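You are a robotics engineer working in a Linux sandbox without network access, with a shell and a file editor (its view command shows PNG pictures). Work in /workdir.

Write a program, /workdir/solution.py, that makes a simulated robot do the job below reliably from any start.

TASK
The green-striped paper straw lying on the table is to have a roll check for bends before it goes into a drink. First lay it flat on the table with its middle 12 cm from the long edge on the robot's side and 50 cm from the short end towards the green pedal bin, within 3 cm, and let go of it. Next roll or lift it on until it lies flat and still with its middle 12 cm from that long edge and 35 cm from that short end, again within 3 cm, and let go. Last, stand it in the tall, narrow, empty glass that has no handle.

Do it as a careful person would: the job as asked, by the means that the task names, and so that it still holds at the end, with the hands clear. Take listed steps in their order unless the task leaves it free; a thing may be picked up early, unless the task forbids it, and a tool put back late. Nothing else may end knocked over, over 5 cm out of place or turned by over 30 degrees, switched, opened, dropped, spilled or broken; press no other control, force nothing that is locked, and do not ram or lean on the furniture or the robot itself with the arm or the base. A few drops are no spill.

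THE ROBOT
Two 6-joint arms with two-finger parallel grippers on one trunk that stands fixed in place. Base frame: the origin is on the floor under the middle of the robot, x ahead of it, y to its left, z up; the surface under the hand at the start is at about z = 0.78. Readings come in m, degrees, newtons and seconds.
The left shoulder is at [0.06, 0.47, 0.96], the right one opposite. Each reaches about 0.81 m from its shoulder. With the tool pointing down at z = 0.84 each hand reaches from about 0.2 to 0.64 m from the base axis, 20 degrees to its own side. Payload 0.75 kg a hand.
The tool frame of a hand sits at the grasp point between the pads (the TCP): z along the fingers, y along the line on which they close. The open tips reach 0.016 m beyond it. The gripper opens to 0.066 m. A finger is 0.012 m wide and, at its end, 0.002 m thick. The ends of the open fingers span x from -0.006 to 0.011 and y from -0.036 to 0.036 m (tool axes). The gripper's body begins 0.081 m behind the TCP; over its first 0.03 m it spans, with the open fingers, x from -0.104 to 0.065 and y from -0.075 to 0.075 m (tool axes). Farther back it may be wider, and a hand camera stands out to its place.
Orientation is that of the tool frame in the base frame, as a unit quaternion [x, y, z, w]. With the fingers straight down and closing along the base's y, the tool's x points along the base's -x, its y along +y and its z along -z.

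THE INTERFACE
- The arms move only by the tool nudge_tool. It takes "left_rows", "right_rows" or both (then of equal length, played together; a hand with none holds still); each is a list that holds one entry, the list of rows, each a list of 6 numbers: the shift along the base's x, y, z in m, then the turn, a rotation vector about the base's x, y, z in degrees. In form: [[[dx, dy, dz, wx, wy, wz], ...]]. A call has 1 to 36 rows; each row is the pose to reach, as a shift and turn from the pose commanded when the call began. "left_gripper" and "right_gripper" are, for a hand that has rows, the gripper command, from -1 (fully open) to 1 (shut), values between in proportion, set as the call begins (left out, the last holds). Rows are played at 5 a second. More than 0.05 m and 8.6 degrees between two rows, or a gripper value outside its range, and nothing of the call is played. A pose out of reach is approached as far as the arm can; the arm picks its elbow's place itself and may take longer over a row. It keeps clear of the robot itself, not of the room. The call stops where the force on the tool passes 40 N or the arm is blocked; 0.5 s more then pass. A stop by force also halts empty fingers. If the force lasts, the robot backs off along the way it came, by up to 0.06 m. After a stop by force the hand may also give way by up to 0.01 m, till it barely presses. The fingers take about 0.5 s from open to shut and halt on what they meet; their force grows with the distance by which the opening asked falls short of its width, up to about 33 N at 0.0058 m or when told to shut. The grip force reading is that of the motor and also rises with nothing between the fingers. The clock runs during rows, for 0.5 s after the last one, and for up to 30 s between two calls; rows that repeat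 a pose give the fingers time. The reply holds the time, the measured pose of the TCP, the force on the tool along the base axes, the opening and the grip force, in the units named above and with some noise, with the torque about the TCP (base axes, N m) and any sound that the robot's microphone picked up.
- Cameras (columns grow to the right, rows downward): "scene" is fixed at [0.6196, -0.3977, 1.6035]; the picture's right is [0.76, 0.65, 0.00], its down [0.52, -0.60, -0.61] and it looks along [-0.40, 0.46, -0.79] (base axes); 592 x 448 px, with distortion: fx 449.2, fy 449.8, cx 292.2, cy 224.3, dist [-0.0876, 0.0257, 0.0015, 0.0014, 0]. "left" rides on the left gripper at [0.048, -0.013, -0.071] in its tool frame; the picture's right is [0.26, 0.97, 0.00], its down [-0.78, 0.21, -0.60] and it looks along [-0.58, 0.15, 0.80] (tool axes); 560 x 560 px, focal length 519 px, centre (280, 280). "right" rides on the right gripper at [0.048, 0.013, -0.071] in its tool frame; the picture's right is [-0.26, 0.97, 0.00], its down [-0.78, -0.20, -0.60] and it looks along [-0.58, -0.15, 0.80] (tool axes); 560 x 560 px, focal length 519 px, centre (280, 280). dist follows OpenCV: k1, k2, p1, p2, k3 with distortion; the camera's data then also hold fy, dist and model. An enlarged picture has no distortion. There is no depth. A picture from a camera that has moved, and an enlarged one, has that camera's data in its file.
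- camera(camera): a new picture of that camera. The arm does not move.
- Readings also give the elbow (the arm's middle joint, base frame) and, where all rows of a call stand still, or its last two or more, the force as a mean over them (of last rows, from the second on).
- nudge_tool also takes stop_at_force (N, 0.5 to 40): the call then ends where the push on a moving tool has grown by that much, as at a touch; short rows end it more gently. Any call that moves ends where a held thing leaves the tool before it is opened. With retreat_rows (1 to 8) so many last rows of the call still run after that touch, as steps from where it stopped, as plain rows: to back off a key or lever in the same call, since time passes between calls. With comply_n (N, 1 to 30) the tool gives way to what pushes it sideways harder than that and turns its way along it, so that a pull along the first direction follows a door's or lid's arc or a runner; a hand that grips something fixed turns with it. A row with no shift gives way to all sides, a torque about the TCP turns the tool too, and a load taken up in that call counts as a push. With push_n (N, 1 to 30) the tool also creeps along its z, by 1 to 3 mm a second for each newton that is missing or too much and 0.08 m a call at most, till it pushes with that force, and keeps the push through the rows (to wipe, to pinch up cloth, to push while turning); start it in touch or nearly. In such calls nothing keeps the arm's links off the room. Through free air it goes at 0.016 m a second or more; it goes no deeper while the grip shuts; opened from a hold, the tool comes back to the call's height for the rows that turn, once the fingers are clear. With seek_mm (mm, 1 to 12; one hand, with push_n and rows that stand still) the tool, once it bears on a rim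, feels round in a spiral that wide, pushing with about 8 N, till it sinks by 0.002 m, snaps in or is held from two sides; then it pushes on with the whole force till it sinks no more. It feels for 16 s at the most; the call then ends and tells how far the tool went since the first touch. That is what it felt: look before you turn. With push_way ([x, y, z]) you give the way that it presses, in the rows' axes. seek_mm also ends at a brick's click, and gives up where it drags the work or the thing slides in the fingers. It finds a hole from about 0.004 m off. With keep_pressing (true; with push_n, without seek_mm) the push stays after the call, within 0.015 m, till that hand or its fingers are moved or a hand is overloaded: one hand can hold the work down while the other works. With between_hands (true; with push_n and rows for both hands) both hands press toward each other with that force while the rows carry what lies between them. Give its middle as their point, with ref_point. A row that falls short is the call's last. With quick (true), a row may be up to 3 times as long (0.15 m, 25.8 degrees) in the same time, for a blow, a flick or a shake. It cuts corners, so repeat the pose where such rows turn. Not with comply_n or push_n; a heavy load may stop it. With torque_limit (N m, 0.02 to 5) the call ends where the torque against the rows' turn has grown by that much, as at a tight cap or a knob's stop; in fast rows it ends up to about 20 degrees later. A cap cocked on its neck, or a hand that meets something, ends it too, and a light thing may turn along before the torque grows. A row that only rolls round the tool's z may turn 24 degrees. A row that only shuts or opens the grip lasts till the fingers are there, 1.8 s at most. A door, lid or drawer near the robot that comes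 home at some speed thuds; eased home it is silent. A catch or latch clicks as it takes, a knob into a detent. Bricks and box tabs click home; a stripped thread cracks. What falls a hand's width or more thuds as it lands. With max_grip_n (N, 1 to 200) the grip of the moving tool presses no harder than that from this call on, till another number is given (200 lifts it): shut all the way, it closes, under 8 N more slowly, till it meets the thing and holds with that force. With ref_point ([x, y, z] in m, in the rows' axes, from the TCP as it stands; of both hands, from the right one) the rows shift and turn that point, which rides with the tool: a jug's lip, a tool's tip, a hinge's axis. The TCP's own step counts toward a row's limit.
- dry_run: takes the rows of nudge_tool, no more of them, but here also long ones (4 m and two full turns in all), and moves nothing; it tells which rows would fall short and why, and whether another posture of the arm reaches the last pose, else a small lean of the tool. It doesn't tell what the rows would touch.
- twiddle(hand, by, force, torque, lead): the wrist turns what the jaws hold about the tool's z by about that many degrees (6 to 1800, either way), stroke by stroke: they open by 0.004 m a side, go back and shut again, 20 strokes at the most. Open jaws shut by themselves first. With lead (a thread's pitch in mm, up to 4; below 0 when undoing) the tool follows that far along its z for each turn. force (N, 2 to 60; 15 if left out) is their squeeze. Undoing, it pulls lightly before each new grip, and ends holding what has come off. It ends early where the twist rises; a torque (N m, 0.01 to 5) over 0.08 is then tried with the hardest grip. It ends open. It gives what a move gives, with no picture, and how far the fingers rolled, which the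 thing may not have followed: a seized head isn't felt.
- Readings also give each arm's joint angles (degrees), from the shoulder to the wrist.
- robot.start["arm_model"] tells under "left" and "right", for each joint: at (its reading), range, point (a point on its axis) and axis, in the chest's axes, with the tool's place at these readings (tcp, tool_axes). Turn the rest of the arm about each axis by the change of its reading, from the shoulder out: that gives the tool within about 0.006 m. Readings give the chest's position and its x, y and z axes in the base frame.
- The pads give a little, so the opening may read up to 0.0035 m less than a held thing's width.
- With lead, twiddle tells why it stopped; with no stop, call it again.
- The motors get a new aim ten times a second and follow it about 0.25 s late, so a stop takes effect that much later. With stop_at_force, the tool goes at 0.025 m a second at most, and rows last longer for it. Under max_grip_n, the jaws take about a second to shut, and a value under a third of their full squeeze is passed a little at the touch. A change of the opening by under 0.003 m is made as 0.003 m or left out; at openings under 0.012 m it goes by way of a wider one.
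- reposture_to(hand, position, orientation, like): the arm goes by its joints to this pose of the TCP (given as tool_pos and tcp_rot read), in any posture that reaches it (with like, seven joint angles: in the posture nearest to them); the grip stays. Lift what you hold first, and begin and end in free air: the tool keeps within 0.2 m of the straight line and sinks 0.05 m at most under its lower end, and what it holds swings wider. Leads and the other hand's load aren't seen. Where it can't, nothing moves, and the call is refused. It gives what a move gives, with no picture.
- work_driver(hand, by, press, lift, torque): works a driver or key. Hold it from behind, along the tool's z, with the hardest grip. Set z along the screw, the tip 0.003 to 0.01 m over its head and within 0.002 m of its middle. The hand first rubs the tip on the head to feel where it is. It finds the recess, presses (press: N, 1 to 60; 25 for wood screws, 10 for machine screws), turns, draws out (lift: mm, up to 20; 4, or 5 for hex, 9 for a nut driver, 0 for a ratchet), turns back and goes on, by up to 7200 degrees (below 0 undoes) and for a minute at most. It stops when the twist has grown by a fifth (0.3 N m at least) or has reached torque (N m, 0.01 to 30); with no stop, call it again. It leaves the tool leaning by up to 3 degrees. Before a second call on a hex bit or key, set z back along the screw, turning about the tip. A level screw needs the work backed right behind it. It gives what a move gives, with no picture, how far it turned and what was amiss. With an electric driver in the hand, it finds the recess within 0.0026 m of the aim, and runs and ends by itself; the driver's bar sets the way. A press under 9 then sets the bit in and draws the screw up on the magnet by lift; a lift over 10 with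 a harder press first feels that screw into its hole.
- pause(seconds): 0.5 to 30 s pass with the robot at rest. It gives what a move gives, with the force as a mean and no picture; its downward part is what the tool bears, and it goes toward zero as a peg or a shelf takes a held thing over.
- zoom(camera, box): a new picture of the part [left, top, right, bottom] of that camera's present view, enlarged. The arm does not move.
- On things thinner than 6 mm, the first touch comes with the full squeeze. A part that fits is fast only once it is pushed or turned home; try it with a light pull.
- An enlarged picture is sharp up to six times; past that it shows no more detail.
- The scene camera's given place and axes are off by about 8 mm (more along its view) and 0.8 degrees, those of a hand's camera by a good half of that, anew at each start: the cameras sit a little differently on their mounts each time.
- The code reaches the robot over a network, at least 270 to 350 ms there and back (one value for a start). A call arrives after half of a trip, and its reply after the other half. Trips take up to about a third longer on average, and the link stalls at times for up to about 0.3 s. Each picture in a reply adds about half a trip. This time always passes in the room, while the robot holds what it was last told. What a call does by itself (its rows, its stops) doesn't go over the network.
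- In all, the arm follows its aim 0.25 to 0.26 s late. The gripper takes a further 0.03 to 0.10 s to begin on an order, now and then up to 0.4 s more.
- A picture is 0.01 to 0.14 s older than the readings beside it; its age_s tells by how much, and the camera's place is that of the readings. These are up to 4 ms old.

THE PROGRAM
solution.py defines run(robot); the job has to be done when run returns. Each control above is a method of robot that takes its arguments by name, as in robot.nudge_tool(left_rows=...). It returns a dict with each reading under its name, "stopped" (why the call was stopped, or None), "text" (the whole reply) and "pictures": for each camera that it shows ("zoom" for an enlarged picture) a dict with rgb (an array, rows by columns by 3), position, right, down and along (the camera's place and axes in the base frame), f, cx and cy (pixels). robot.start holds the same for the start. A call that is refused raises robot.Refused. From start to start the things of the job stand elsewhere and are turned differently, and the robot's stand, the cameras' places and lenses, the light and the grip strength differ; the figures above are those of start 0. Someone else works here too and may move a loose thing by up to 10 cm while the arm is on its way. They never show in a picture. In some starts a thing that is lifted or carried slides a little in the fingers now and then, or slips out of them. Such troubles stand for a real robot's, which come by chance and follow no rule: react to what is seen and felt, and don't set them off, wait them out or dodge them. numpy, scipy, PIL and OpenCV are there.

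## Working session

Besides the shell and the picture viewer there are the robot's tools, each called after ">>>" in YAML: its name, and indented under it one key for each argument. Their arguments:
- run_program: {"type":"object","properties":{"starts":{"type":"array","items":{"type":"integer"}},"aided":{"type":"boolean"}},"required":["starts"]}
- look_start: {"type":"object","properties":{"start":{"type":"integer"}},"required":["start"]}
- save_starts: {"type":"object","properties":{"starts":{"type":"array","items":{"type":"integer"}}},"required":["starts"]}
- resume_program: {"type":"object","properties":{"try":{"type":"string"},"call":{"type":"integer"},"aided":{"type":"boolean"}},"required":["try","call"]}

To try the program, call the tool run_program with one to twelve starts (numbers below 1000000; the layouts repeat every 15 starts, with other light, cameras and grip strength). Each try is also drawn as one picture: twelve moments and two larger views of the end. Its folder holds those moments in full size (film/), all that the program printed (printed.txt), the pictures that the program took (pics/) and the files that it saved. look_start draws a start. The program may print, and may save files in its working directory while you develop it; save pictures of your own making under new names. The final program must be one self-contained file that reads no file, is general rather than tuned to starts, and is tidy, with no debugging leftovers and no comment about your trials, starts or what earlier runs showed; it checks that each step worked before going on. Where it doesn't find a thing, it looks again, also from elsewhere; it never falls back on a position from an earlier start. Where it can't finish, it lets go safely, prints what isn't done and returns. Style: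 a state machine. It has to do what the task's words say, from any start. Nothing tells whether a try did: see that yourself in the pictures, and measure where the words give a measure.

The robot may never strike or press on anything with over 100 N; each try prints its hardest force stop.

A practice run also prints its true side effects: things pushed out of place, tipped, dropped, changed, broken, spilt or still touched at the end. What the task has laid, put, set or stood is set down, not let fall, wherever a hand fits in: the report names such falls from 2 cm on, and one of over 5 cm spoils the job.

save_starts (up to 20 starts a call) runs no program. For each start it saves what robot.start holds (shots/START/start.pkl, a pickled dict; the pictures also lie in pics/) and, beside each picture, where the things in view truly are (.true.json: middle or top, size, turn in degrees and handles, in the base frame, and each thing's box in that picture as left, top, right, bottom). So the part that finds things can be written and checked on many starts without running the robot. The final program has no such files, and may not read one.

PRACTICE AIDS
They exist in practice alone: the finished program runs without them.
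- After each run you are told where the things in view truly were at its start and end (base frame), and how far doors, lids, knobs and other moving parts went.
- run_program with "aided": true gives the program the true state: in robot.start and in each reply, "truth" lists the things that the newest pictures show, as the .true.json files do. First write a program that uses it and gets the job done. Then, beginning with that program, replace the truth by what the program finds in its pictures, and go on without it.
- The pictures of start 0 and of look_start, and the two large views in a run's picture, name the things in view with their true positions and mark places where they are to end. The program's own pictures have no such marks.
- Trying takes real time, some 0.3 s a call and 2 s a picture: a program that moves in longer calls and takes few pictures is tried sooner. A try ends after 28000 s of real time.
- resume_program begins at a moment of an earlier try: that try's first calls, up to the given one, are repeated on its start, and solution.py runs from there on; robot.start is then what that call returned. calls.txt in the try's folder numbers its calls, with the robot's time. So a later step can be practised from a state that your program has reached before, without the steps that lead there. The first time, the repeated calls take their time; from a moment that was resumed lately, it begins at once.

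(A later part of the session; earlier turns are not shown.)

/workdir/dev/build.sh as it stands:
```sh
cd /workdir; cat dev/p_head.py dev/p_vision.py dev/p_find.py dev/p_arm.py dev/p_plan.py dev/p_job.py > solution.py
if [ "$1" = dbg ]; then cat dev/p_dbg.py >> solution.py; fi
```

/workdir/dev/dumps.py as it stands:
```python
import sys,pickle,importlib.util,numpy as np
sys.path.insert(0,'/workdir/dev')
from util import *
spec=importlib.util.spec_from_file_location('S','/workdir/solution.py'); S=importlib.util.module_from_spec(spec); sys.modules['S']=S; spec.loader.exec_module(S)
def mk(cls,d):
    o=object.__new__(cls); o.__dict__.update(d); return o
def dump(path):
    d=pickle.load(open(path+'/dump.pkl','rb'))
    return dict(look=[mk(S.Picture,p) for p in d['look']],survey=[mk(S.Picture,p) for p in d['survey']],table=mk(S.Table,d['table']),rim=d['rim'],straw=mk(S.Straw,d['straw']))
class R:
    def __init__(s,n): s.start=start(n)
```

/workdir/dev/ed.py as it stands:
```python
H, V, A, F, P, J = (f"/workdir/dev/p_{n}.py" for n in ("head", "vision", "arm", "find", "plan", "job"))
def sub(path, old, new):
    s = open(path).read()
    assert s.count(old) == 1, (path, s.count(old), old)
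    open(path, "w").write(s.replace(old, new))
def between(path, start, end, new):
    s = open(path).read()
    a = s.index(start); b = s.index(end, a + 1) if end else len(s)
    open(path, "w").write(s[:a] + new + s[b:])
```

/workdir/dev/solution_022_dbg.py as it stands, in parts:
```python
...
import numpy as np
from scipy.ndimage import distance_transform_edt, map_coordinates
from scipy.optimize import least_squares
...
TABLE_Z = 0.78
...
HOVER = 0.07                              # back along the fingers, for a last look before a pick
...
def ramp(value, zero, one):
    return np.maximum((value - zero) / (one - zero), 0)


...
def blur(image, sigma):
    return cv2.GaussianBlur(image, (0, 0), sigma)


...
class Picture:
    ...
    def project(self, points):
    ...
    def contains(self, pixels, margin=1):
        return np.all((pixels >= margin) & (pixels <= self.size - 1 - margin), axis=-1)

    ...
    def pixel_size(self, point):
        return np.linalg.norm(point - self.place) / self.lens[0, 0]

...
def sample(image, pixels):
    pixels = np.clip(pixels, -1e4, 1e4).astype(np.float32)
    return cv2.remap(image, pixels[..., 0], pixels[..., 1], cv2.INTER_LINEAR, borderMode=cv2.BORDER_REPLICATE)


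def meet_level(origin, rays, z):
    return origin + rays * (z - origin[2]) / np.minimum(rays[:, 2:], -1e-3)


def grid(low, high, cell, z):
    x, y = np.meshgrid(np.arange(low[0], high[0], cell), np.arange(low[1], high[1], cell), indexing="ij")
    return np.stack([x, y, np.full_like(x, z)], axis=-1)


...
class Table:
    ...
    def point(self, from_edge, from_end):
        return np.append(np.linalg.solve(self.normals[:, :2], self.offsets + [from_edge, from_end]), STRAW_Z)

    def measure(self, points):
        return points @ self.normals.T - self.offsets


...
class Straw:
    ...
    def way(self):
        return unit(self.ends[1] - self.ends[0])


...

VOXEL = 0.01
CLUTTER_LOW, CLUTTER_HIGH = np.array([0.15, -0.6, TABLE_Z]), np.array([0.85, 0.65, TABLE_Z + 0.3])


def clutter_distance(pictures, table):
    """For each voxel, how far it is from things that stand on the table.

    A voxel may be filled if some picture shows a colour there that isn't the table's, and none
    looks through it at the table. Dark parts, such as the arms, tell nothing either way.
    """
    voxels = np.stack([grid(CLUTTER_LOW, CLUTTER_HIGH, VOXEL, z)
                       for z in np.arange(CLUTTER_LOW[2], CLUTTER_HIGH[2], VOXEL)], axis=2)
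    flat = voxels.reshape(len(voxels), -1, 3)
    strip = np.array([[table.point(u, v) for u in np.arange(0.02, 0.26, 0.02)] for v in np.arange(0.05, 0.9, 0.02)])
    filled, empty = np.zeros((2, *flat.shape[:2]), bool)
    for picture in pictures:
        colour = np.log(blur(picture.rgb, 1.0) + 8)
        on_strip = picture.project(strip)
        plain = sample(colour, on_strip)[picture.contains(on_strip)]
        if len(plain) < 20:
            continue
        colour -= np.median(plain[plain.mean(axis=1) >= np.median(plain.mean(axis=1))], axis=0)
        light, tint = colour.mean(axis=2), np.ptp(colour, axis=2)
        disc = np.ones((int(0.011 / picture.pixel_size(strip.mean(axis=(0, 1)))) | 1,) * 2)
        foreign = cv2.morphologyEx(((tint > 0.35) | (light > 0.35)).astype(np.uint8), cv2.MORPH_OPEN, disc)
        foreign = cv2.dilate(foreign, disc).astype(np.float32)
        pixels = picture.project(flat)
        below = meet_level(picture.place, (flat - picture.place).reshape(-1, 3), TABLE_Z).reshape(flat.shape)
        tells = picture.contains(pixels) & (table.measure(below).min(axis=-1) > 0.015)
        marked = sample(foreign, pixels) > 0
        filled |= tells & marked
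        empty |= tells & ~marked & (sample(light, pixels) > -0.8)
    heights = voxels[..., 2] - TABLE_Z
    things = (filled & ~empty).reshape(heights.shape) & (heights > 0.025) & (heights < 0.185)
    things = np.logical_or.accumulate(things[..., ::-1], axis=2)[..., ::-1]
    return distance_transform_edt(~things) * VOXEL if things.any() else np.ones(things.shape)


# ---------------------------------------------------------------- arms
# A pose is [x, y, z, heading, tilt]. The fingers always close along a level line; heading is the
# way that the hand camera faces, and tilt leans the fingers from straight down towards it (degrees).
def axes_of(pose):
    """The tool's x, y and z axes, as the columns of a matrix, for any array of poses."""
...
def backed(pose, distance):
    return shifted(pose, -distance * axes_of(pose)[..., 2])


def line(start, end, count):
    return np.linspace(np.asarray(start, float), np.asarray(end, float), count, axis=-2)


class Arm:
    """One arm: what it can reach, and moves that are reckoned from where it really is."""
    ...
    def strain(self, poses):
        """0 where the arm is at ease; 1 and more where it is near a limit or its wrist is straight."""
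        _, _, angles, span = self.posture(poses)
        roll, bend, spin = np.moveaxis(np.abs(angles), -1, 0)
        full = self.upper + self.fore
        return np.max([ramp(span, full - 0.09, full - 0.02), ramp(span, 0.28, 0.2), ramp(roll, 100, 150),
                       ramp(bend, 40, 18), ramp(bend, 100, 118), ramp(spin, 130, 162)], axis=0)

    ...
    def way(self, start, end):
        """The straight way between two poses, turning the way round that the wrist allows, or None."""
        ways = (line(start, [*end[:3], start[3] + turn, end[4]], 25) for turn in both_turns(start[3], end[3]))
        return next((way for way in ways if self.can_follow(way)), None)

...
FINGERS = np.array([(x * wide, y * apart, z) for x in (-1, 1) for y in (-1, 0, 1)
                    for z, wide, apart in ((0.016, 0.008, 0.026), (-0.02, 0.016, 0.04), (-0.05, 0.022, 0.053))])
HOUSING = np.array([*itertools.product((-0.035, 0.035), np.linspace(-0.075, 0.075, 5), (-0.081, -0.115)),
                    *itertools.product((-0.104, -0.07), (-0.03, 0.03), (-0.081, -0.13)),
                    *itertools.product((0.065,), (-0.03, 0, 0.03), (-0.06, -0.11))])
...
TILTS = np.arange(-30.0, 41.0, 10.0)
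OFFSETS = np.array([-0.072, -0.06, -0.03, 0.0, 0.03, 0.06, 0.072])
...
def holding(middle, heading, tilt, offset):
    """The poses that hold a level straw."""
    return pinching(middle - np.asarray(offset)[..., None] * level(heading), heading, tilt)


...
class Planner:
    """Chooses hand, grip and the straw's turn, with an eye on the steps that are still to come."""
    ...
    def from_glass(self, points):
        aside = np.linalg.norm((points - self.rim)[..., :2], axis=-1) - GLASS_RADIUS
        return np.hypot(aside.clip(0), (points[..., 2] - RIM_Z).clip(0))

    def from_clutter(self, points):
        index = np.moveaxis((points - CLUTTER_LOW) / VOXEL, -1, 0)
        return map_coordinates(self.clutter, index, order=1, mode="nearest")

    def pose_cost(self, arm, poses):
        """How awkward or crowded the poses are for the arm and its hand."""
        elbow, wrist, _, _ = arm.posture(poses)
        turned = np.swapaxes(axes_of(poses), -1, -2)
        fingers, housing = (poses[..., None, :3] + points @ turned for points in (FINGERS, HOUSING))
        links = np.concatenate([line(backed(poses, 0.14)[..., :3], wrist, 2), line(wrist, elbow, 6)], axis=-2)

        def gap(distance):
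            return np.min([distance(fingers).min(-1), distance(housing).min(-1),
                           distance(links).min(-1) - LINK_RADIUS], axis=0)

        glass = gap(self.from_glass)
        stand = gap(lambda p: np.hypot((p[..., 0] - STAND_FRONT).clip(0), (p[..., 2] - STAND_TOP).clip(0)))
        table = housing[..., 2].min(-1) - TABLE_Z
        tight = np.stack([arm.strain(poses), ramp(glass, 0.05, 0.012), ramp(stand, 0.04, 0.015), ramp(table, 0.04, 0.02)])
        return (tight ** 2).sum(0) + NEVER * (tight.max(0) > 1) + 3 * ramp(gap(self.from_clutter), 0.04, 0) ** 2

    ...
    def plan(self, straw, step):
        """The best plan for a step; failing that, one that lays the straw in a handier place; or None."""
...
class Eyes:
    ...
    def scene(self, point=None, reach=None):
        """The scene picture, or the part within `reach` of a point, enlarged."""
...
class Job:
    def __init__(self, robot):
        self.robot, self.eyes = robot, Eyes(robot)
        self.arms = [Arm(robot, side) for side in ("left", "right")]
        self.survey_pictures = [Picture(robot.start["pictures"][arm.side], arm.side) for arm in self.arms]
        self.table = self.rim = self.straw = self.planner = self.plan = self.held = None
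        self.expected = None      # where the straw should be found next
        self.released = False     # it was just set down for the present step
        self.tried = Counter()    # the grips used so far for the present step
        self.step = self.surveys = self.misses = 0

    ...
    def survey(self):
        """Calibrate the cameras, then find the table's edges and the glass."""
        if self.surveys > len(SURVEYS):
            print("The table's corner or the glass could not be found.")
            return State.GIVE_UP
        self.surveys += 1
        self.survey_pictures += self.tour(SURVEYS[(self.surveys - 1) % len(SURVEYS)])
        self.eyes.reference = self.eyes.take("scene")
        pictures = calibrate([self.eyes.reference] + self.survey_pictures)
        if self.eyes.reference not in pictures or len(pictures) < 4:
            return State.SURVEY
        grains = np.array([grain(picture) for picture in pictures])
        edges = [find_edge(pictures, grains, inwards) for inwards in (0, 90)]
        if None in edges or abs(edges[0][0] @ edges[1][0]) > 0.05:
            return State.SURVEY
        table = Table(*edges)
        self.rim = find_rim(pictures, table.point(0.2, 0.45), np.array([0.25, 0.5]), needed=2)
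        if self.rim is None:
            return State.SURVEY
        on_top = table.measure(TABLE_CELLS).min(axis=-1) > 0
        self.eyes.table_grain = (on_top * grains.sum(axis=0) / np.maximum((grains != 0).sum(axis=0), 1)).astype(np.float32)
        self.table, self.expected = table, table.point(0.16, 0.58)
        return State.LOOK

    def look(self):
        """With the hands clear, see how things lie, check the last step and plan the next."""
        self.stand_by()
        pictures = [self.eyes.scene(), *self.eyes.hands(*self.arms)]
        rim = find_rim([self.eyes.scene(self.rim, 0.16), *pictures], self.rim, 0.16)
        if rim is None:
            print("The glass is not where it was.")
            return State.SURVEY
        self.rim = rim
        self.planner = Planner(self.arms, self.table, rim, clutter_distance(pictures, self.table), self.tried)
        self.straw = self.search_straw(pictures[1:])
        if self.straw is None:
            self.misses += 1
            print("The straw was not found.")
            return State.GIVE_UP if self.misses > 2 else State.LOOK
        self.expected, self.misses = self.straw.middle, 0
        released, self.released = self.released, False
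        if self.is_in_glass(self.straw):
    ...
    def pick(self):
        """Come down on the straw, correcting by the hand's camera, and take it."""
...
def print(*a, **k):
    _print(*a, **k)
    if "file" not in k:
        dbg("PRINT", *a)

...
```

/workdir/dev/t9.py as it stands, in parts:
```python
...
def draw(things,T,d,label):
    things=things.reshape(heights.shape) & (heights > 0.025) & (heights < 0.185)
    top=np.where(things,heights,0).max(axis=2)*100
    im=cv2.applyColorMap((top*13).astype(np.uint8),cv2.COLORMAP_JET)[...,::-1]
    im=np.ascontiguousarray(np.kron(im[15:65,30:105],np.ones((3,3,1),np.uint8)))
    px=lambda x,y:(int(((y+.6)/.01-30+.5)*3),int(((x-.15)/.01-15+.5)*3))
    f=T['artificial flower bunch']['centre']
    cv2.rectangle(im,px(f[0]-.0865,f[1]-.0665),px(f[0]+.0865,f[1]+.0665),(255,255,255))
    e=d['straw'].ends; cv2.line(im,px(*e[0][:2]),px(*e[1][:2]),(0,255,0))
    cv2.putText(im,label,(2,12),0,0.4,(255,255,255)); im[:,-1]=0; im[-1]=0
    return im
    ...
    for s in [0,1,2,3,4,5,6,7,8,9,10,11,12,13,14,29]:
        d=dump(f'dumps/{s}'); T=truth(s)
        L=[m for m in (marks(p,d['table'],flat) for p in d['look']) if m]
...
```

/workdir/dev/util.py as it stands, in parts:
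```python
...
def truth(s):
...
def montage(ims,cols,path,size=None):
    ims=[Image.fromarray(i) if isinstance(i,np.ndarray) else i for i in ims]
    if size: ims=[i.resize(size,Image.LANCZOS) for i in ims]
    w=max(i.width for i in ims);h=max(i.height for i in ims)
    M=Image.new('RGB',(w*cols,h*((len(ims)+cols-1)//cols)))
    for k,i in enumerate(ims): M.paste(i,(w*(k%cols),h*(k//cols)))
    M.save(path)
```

View /tmp/m.png

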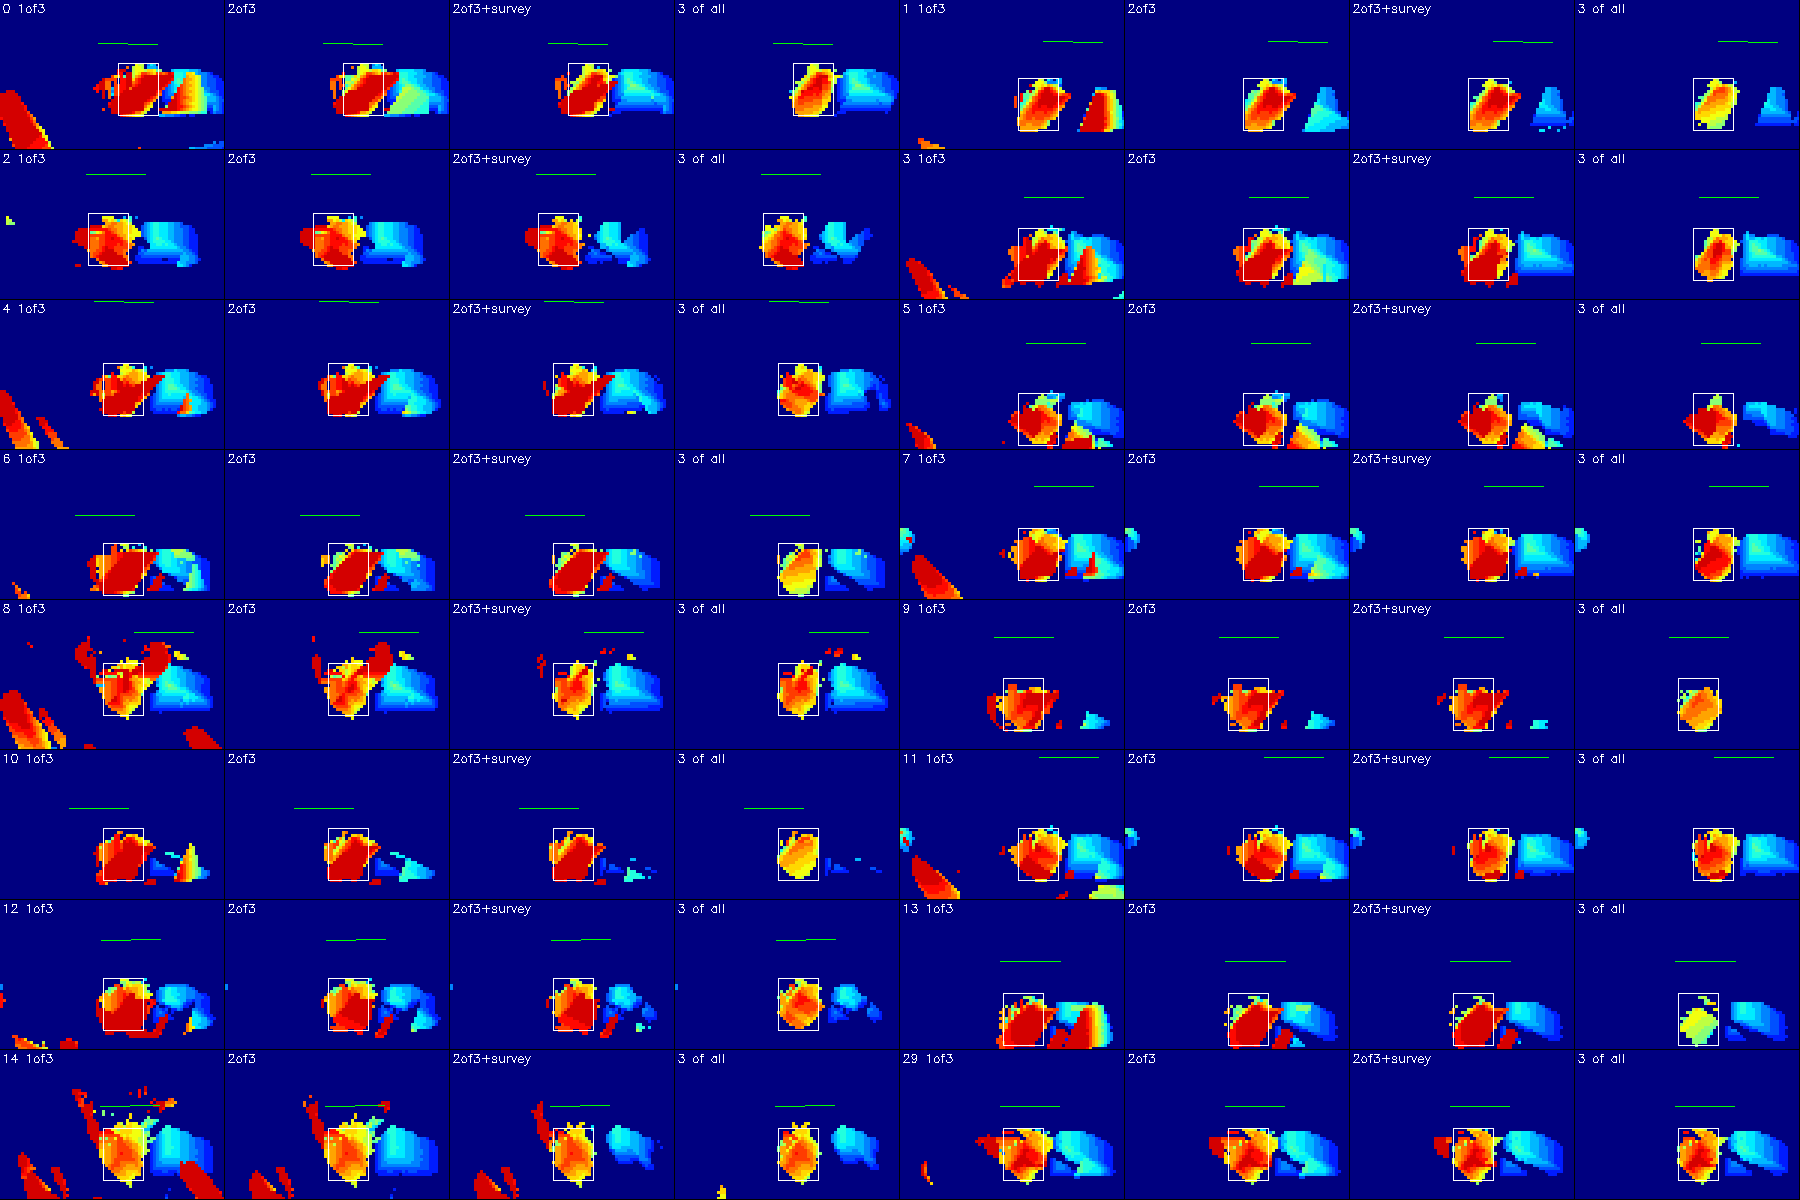

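```bash
cd /workdir && python3 - <<'EOF'
import sys; sys.path.insert(0,'dev')
from ed import *
between(F, "VOXEL = 0.01\n", None, '''VOXEL = 0.01
CLUTTER_LOW, CLUTTER_HIGH = np.array([0.15, -0.6, TABLE_Z]), np.array([0.85, 0.65, TABLE_Z + 0.3])
VOXELS = np.stack([grid(CLUTTER_LOW, CLUTTER_HIGH, VOXEL, z)
                   for z in np.arange(CLUTTER_LOW[2], CLUTTER_HIGH[2], VOXEL)], axis=2)


def solid(mask, pixel_size):
    """A mask without thin lines such as the straw, with its gaps filled, and a little enlarged."""
    for operation, width in ((cv2.MORPH_OPEN, 0.011), (cv2.MORPH_CLOSE, 0.04), (cv2.MORPH_DILATE, 0.011)):
        disc = cv2.getStructuringElement(cv2.MORPH_ELLIPSE, (int(width / pixel_size) | 1,) * 2)
        mask = cv2.morphologyEx(mask.astype(np.uint8), operation, disc)
    return mask.astype(np.float32)


class Clutter:
    """The things that stand on the table, carved out of voxels by their outlines in many pictures."""

    def __init__(self, table, scene, hand_pictures):
        self.table, self.scene = table, scene
        self.filled, self.empty = self.outlines(hand_pictures)

    def outlines(self, pictures):
        """How many pictures show a colour at each voxel that isn't the table's, and where one sees the table through it.

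        Dark parts, such as the arms, tell nothing either way.
        """
        voxels = VOXELS.reshape(len(VOXELS), -1, 3)
        strip = np.array([[self.table.point(u, v) for u in np.arange(0.02, 0.26, 0.02)] for v in np.arange(0.05, 0.9, 0.02)])
        filled, empty = np.zeros(voxels.shape[:2], int), np.zeros(voxels.shape[:2], bool)
        for picture in pictures:
            colour = np.log(blur(picture.rgb, 1.0) + 8)
            in_view = picture.contains(picture.project(strip))
            if in_view.sum() < 20:
                continue
            plain = sample(colour, picture.project(strip))[in_view]
            colour -= np.median(plain[plain.mean(axis=1) >= np.median(plain.mean(axis=1))], axis=0)
            light, tint = colour.mean(axis=2), np.ptp(colour, axis=2)
            foreign = solid((tint > 0.35) | (light > 0.35), picture.pixel_size(strip[in_view].mean(axis=0)))
            pixels = picture.project(voxels)
            below = meet_level(picture.place, (voxels - picture.place).reshape(-1, 3), TABLE_Z).reshape(voxels.shape)
            tells = picture.contains(pixels) & (self.table.measure(below).min(axis=-1) > 0.015)
            marked = sample(foreign, pixels) > 0
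            filled += tells & marked
            empty |= tells & ~marked & (sample(light, pixels) > -0.8)
        return filled, empty

    def distances(self, scene, hand_pictures):
        """For each voxel, how far it is from any thing. The first pictures count only where the scene is unchanged."""
        filled, empty = self.outlines([scene, *hand_pictures])
        change = np.log((blur(scene.rgb, 1.0) + 8) / (blur(self.scene.rgb, 1.0) + 8))
        changed = solid(np.abs(change - np.median(change)).max(axis=2) > 0.3, scene.pixel_size(self.table.point(0.3, 0.5)))
        changed = sample(changed, scene.project(VOXELS.reshape(len(VOXELS), -1, 3))) > 0
        things = ~empty & np.where(changed, filled >= 2, (filled + self.filled >= 3) & ~self.empty)
        heights = VOXELS[..., 2] - TABLE_Z
        parts, _ = label(things.reshape(heights.shape) & (heights > 0.025) & (heights < 0.185))
        things = (parts > 0) & (np.bincount(parts.ravel())[parts] > 40)
        things = np.logical_or.accumulate(things[..., ::-1], axis=2)[..., ::-1]
        return distance_transform_edt(~things) * VOXEL if things.any() else np.ones(things.shape)


''')
sub(H, "distance_transform_edt, map_coordinates", "distance_transform_edt, label, map_coordinates")
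sub(P, "3 * ramp(gap(self.from_clutter), 0.04, 0) ** 2", "6 * ramp(gap(self.from_clutter), 0.07, 0) ** 2")
sub(J, "self.table = self.rim = self.straw", "self.table = self.clutter = self.rim = self.straw")
sub(J, "        self.table, self.expected = table, table.point(0.16, 0.58)\n", "        self.clutter = Clutter(table, self.eyes.reference, [p for p in pictures if p.camera != \"scene\"])\n        self.table, self.expected = table, table.point(0.16, 0.58)\n")
sub(J, "clutter_distance(pictures, self.table)", "self.clutter.distances(pictures[0], pictures[1:])")
EOF
sh dev/build.sh; cd dev; cat > t10.py <<'EOF'
from dumps import *
from S import *
from collections import Counter
import time
from t9 import draw
def boxdist(p,c,h): return np.linalg.norm((np.abs(p-c)-h).clip(0),axis=-1)
def clear(poses,T):
    turned=np.swapaxes(axes_of(poses),-1,-2); pts=poses[...,None,:3]+np.vstack([HOUSING,FINGERS])@turned
    f=np.array(T['artificial flower bunch']['centre']); t=np.array(T['clear plastic tub']['centre']) if 'clear plastic tub' in T else f+[0.006,0.193,-0.065]
    return boxdist(pts,f,[.0865,.0665,.075]).min(), boxdist(pts,t,[.089,.125,.032]).min()
ims=[]
for s in [0,1,2,3,4,5,6,7,8,9,10,25,11,12,13,14,29]:
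    d=dump(f'dumps/{s}'); T=truth(s); t0=time.time()
    c=Clutter(d['table'],d['look'][0],d['survey']).distances(d['look'][0],d['look'][1:])
    ims.append(draw(c==0,T,d,str(s)))
    arms=[Arm(R(s%15),k) for k in('left','right')]
    P=Planner(arms,d['table'],d['rim'],c,Counter()); p=P.plan(d['straw'],0)
    poses=np.vstack([line(p.pick,backed(p.pick,0.1),5),p.way])
    print(s,p.arm.side,p.offset,p.pick.round(3),p.way[-1,3],'clear',np.round(clear(poses,T),3),'strain',p.arm.strain(poses).max().round(2),f'{time.time()-t0:.1f}s')
montage(ims,6,'/tmp/m.png')
EOF
python3 t10.py
```

```text
0 left -0.072 [4.41000e-01 4.70000e-02 7.96000e-01 2.69715e+02 0.00000e+00] 255.0 clear [0.01 0.12] strain 0.99 1.4s
1 left 0.0 [  0.436   0.271   0.796 -90.602   0.   ] -90.00000000000003 clear [0.048 0.06 ] strain 0.0 1.0s
2 left 0.03 [  0.378   0.111   0.796 -90.335  10.   ] -75.00000000000006 clear [0.055 0.063] strain 0.0 1.1s
3 left -0.06 [  0.452   0.273   0.795  90.029 -10.   ] 75.0 clear [0.041 0.042] strain 0.0 1.0s
4 left 0.0 [3.01000e-01 1.07000e-01 7.96000e-01 2.69705e+02 0.00000e+00] 270.0 clear [0.109 0.143] strain 0.0 1.0s
5 left -0.03 [ 0.44   0.249  0.796 90.072  0.   ] 60.0 clear [0.085 0.102] strain 0.05 1.0s
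6 left -0.072 [  0.513   0.125   0.794  90.13  -20.   ] 75.00000000000001 clear [0.019 0.027] strain 0.25 2.1s
7 left 0.0 [  0.416   0.239   0.796 -89.998   0.   ] -90.0 clear [0.067 0.077] strain 0.0 1.0s
8 left 0.072 [  0.403   0.314   0.796 -89.801  10.   ] -60.00000000000007 clear [0.072 0.042] strain 0.06 1.0s
9 left 0.03 [4.21000e-01 1.39000e-01 7.96000e-01 2.70084e+02 1.00000e+01] 270.0 clear [0.062 0.07 ] strain 0.0 1.1s
10 left -0.072 [  0.49    0.104   0.794  89.486 -20.   ] 75.0 clear [0.    0.019] strain 0.15 3.0s
25 left 0.06 [4.93000e-01 8.60000e-02 7.96000e-01 2.69464e+02 2.00000e+01] 255.0 clear [0.    0.033] strain 0.33 2.8s
11 left 0.0 [3.19000e-01 2.56000e-01 7.96000e-01 2.69805e+02 0.00000e+00] 270.0 clear [0.11  0.152] strain 0.04 1.1s
12 left 0.03 [  0.428   0.16    0.796 -89.666  10.   ] -89.99999999999997 clear [0.054 0.063] strain 0.0 1.2s
13 left -0.03 [  0.5     0.165   0.795  89.773 -10.   ] 75.0 clear [0.033 0.044] strain 0.16 1.2s
14 left 0.072 [  0.482   0.198   0.796 -89.587   0.   ] -60.00000000000003 clear [0.001 0.026] strain 0.05 1.7s
29 left -0.072 [  0.483   0.206   0.795  90.331 -10.   ] 90.0 clear [0.009 0.025] strain 0.02 2.2s
```

View /tmp/m.png

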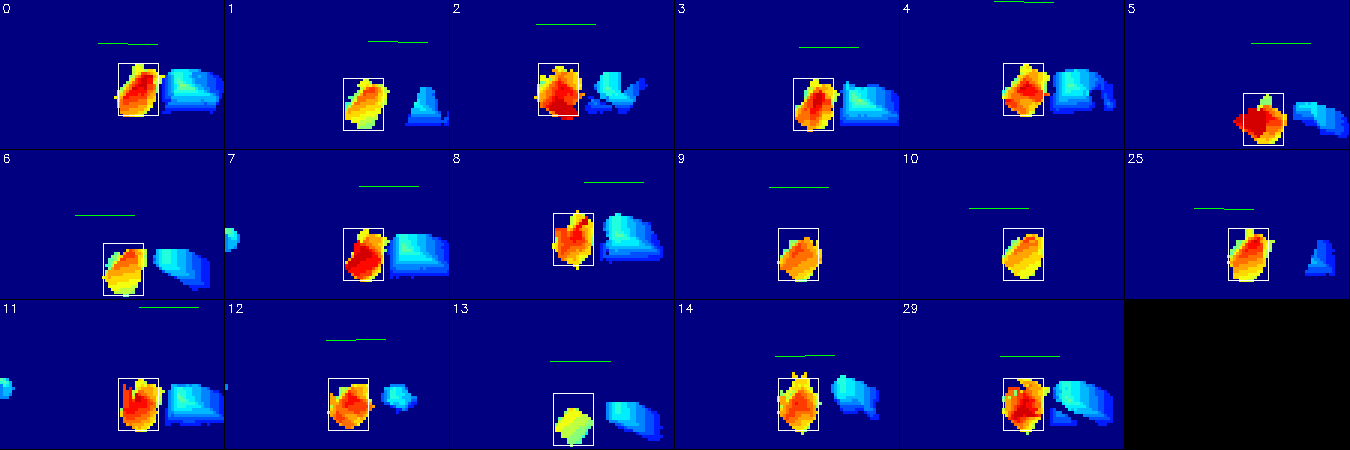

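```bash
cd /workdir/dev; cat > t11.py <<'EOF'
from dumps import *
from S import *
from collections import Counter
s=int(sys.argv[1])
d=dump(f'dumps/{s}'); T=truth(s)
c=Clutter(d['table'],d['look'][0],d['survey']).distances(d['look'][0],d['look'][1:])
arms=[Arm(R(s%15),k) for k in('left','right')]
P=Planner(arms,d['table'],d['rim'],c,Counter())
for arm in arms:
  for h in (-90,90):
    print(arm.side,h,'  (strain glass clutter)  tilts',TILTS)
    for o in OFFSETS:
        row=[]
        for t in TILTS:
            p=holding(d['straw'].middle,h,t,o); ps=np.array([p,backed(p,HOVER)])
            pts=ps[:,None,:3]+np.vstack([HOUSING,FINGERS])@np.swapaxes(axes_of(ps),-1,-2)
            row.append(f'{arm.strain(ps).max():.1f} {100*P.from_glass(pts).min():2.0f} {100*P.from_clutter(pts).min():2.0f}')
        print(f' y={p[1]:+.2f}',' | '.join(row))
print(arms[0].upper,arms[0].fore,arms[0].hand)
EOF
python3 t11.py 10; ls ../runs/022_start10/film; python3 - <<'EOF'
from PIL import Image
import glob
fs=sorted(glob.glob('/workdir/runs/022_start10/film/*'))
ims=[Image.open(f) for f in fs]
print([i.size for i in ims][:3])
from util import montage
a=Image.open('/workdir/start0/pics/000_scene.png')
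W,H=ims[2].size
cr=[ims[k].crop((int(W*.33),int(H*.25),int(W*.73),int(H*.85))).resize((560,640),Image.LANCZOS) for k in (2,3,6)]
montage(cr,3,'/tmp/m.png')
EOF
```

```text
left -90   (strain glass clutter)  tilts [-30. -20. -10.   0.  10.  20.  30.  40.]
 y=-0.04 3.9  0 13 | 3.4  0 12 | 2.9  0 11 | 2.4  0  9 | 1.9  0  8 | 1.5  0  6 | 1.1  3  4 | 0.8  5  2
 y=-0.03 3.8  0 12 | 3.3  0 11 | 2.8  0 10 | 2.3  0  8 | 1.7  0  7 | 1.4  2  5 | 1.0  4  4 | 0.7  6  2
 y=+0.00 3.4  0 10 | 3.0  0  9 | 2.4  0  7 | 1.9  1  6 | 1.4  2  4 | 1.1  5  3 | 0.7  7  2 | 0.5  9  2
 y=+0.03 3.1  0  7 | 2.6  0  6 | 2.1  1  5 | 1.6  4  4 | 1.1  5  3 | 0.8  8  2 | 0.5 10  2 | 0.2 12  2
 y=+0.06 2.7  0  5 | 2.3  2  4 | 1.8  4  3 | 1.3  7  3 | 0.8  8  2 | 0.5 11  2 | 0.2 13  2 | 0.0 15  2
 y=+0.09 2.4  1  3 | 2.0  3  3 | 1.5  7  3 | 1.0 10  2 | 0.6 11  2 | 0.2 14  2 | 0.0 16  2 | 0.0 18  2
 y=+0.10 2.3  2  3 | 1.8  5  3 | 1.4  8  2 | 0.9 11  2 | 0.5 13  2 | 0.1 15  2 | 0.0 17  2 | 0.0 19  2
left 90   (strain glass clutter)  tilts [-30. -20. -10.   0.  10.  20.  30.  40.]
 y=+0.09 0.0 20  2 | 0.1 18  2 | 0.4 17  2 | 0.9 15  2 | 1.3 12  2 | 1.8  9  3 | 2.2  6  3 | 2.7  4  4
 y=+0.08 0.0 19  2 | 0.2 17  2 | 0.5 15  2 | 1.0 14  2 | 1.5 11  2 | 1.9  8  3 | 2.4  5  3 | 2.8  3  4
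 y=+0.05 0.2 16  2 | 0.5 14  2 | 0.8 12  2 | 1.3 11  3 | 1.8  8  3 | 2.2  5  4 | 2.7  2  5 | 3.1  0  6
 y=+0.02 0.4 13  2 | 0.7 11  2 | 1.1  9  3 | 1.6  8  4 | 2.1  6  5 | 2.6  2  6 | 3.0  0  7 | 3.5  0  9
 y=-0.01 0.7 10  2 | 1.0  8  3 | 1.4  6  4 | 1.9  5  5 | 2.4  3  7 | 2.9  1  8 | 3.4  0  9 | 3.8  0 11
 y=-0.04 1.0  7  3 | 1.3  5  5 | 1.7  3  6 | 2.2  2  7 | 2.7  0  8 | 3.2  0  9 | 3.7  0 11 | 4.2  0 13
 y=-0.05 1.1  5  4 | 1.4  4  6 | 1.8  2  7 | 2.3  1  8 | 2.9  0  9 | 3.4  0 10 | 3.9  0 12 | 4.3  0 14
right -90   (strain glass clutter)  tilts [-30. -20. -10.   0.  10.  20.  30.  40.]
 y=-0.04 0.2  0 13 | 0.5  0 12 | 0.9  0 11 | 1.3  0  9 | 1.8  0  8 | 2.3  0  6 | 2.8  3  4 | 3.2  5  2
 y=-0.03 0.3  0 12 | 0.6  0 11 | 1.0  0 10 | 1.5  0  8 | 2.0  0  7 | 2.5  2  5 | 2.9  4  4 | 3.4  6  2
 y=+0.00 0.6  0 10 | 0.9  0  9 | 1.3  0  7 | 1.8  1  6 | 2.3  2  4 | 2.8  5  3 | 3.3  7  2 | 3.7  9  2
 y=+0.03 0.9  0  7 | 1.2  0  6 | 1.6  1  5 | 2.1  4  4 | 2.6  5  3 | 3.1  8  2 | 3.6 10  2 | 4.1 12  2
 y=+0.06 1.2  0  5 | 1.5  2  4 | 1.9  4  3 | 2.4  7  3 | 2.9  8  2 | 3.5 11  2 | 4.0 13  2 | 4.4 15  2
 y=+0.09 1.5  1  3 | 1.8  3  3 | 2.2  7  3 | 2.7 10  2 | 3.3 11  2 | 3.8 14  2 | 4.3 16  2 | 4.8 18  2
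 y=+0.10 1.6  2  3 | 2.0  5  3 | 2.4  8  2 | 2.9 11  2 | 3.4 13  2 | 4.0 15  2 | 4.5 17  2 | 5.0 19  2
right 90   (strain glass clutter)  tilts [-30. -20. -10.   0.  10.  20.  30.  40.]
 y=+0.09 4.5 20  2 | 4.0 18  2 | 3.5 17  2 | 2.9 15  2 | 2.4 12  2 | 2.0  9  3 | 1.6  6  3 | 1.3  4  4
 y=+0.08 4.4 19  2 | 3.9 17  2 | 3.3 15  2 | 2.8 14  2 | 2.3 11  2 | 1.9  8  3 | 1.5  5  3 | 1.2  3  4
 y=+0.05 4.0 16  2 | 3.5 14  2 | 3.0 12  2 | 2.5 11  3 | 2.0  8  3 | 1.6  5  4 | 1.2  2  5 | 0.9  0  6
 y=+0.02 3.7 13  2 | 3.2 11  2 | 2.7  9  3 | 2.1  8  4 | 1.6  6  5 | 1.3  2  6 | 0.9  0  7 | 0.6  0  9
 y=-0.01 3.3 10  2 | 2.8  8  3 | 2.3  6  4 | 1.8  5  5 | 1.3  3  7 | 1.0  1  8 | 0.6  0  9 | 0.4  0 11
 y=-0.04 3.0  7  3 | 2.5  5  5 | 2.0  3  6 | 1.5  2  7 | 1.0  0  8 | 0.7  0  9 | 0.4  0 11 | 0.1  0 13
 y=-0.05 2.8  5  4 | 2.4  4  6 | 1.9  2  7 | 1.4  1  8 | 0.9  0  9 | 0.6  0 10 | 0.3  0 12 | 0.0  0 14
0.30580351534931705 0.3001044651450558 0.19971424586143072
00_0s.png
01_24s.png
02_54s.png
03_77s.png
04_100s.png
05_126s.png
06_176s.png
07_219s.png
08_263s.png
09_322s.png
10_422s.png
11_469s.png
[(640, 400), (640, 400), (640, 400)]
```

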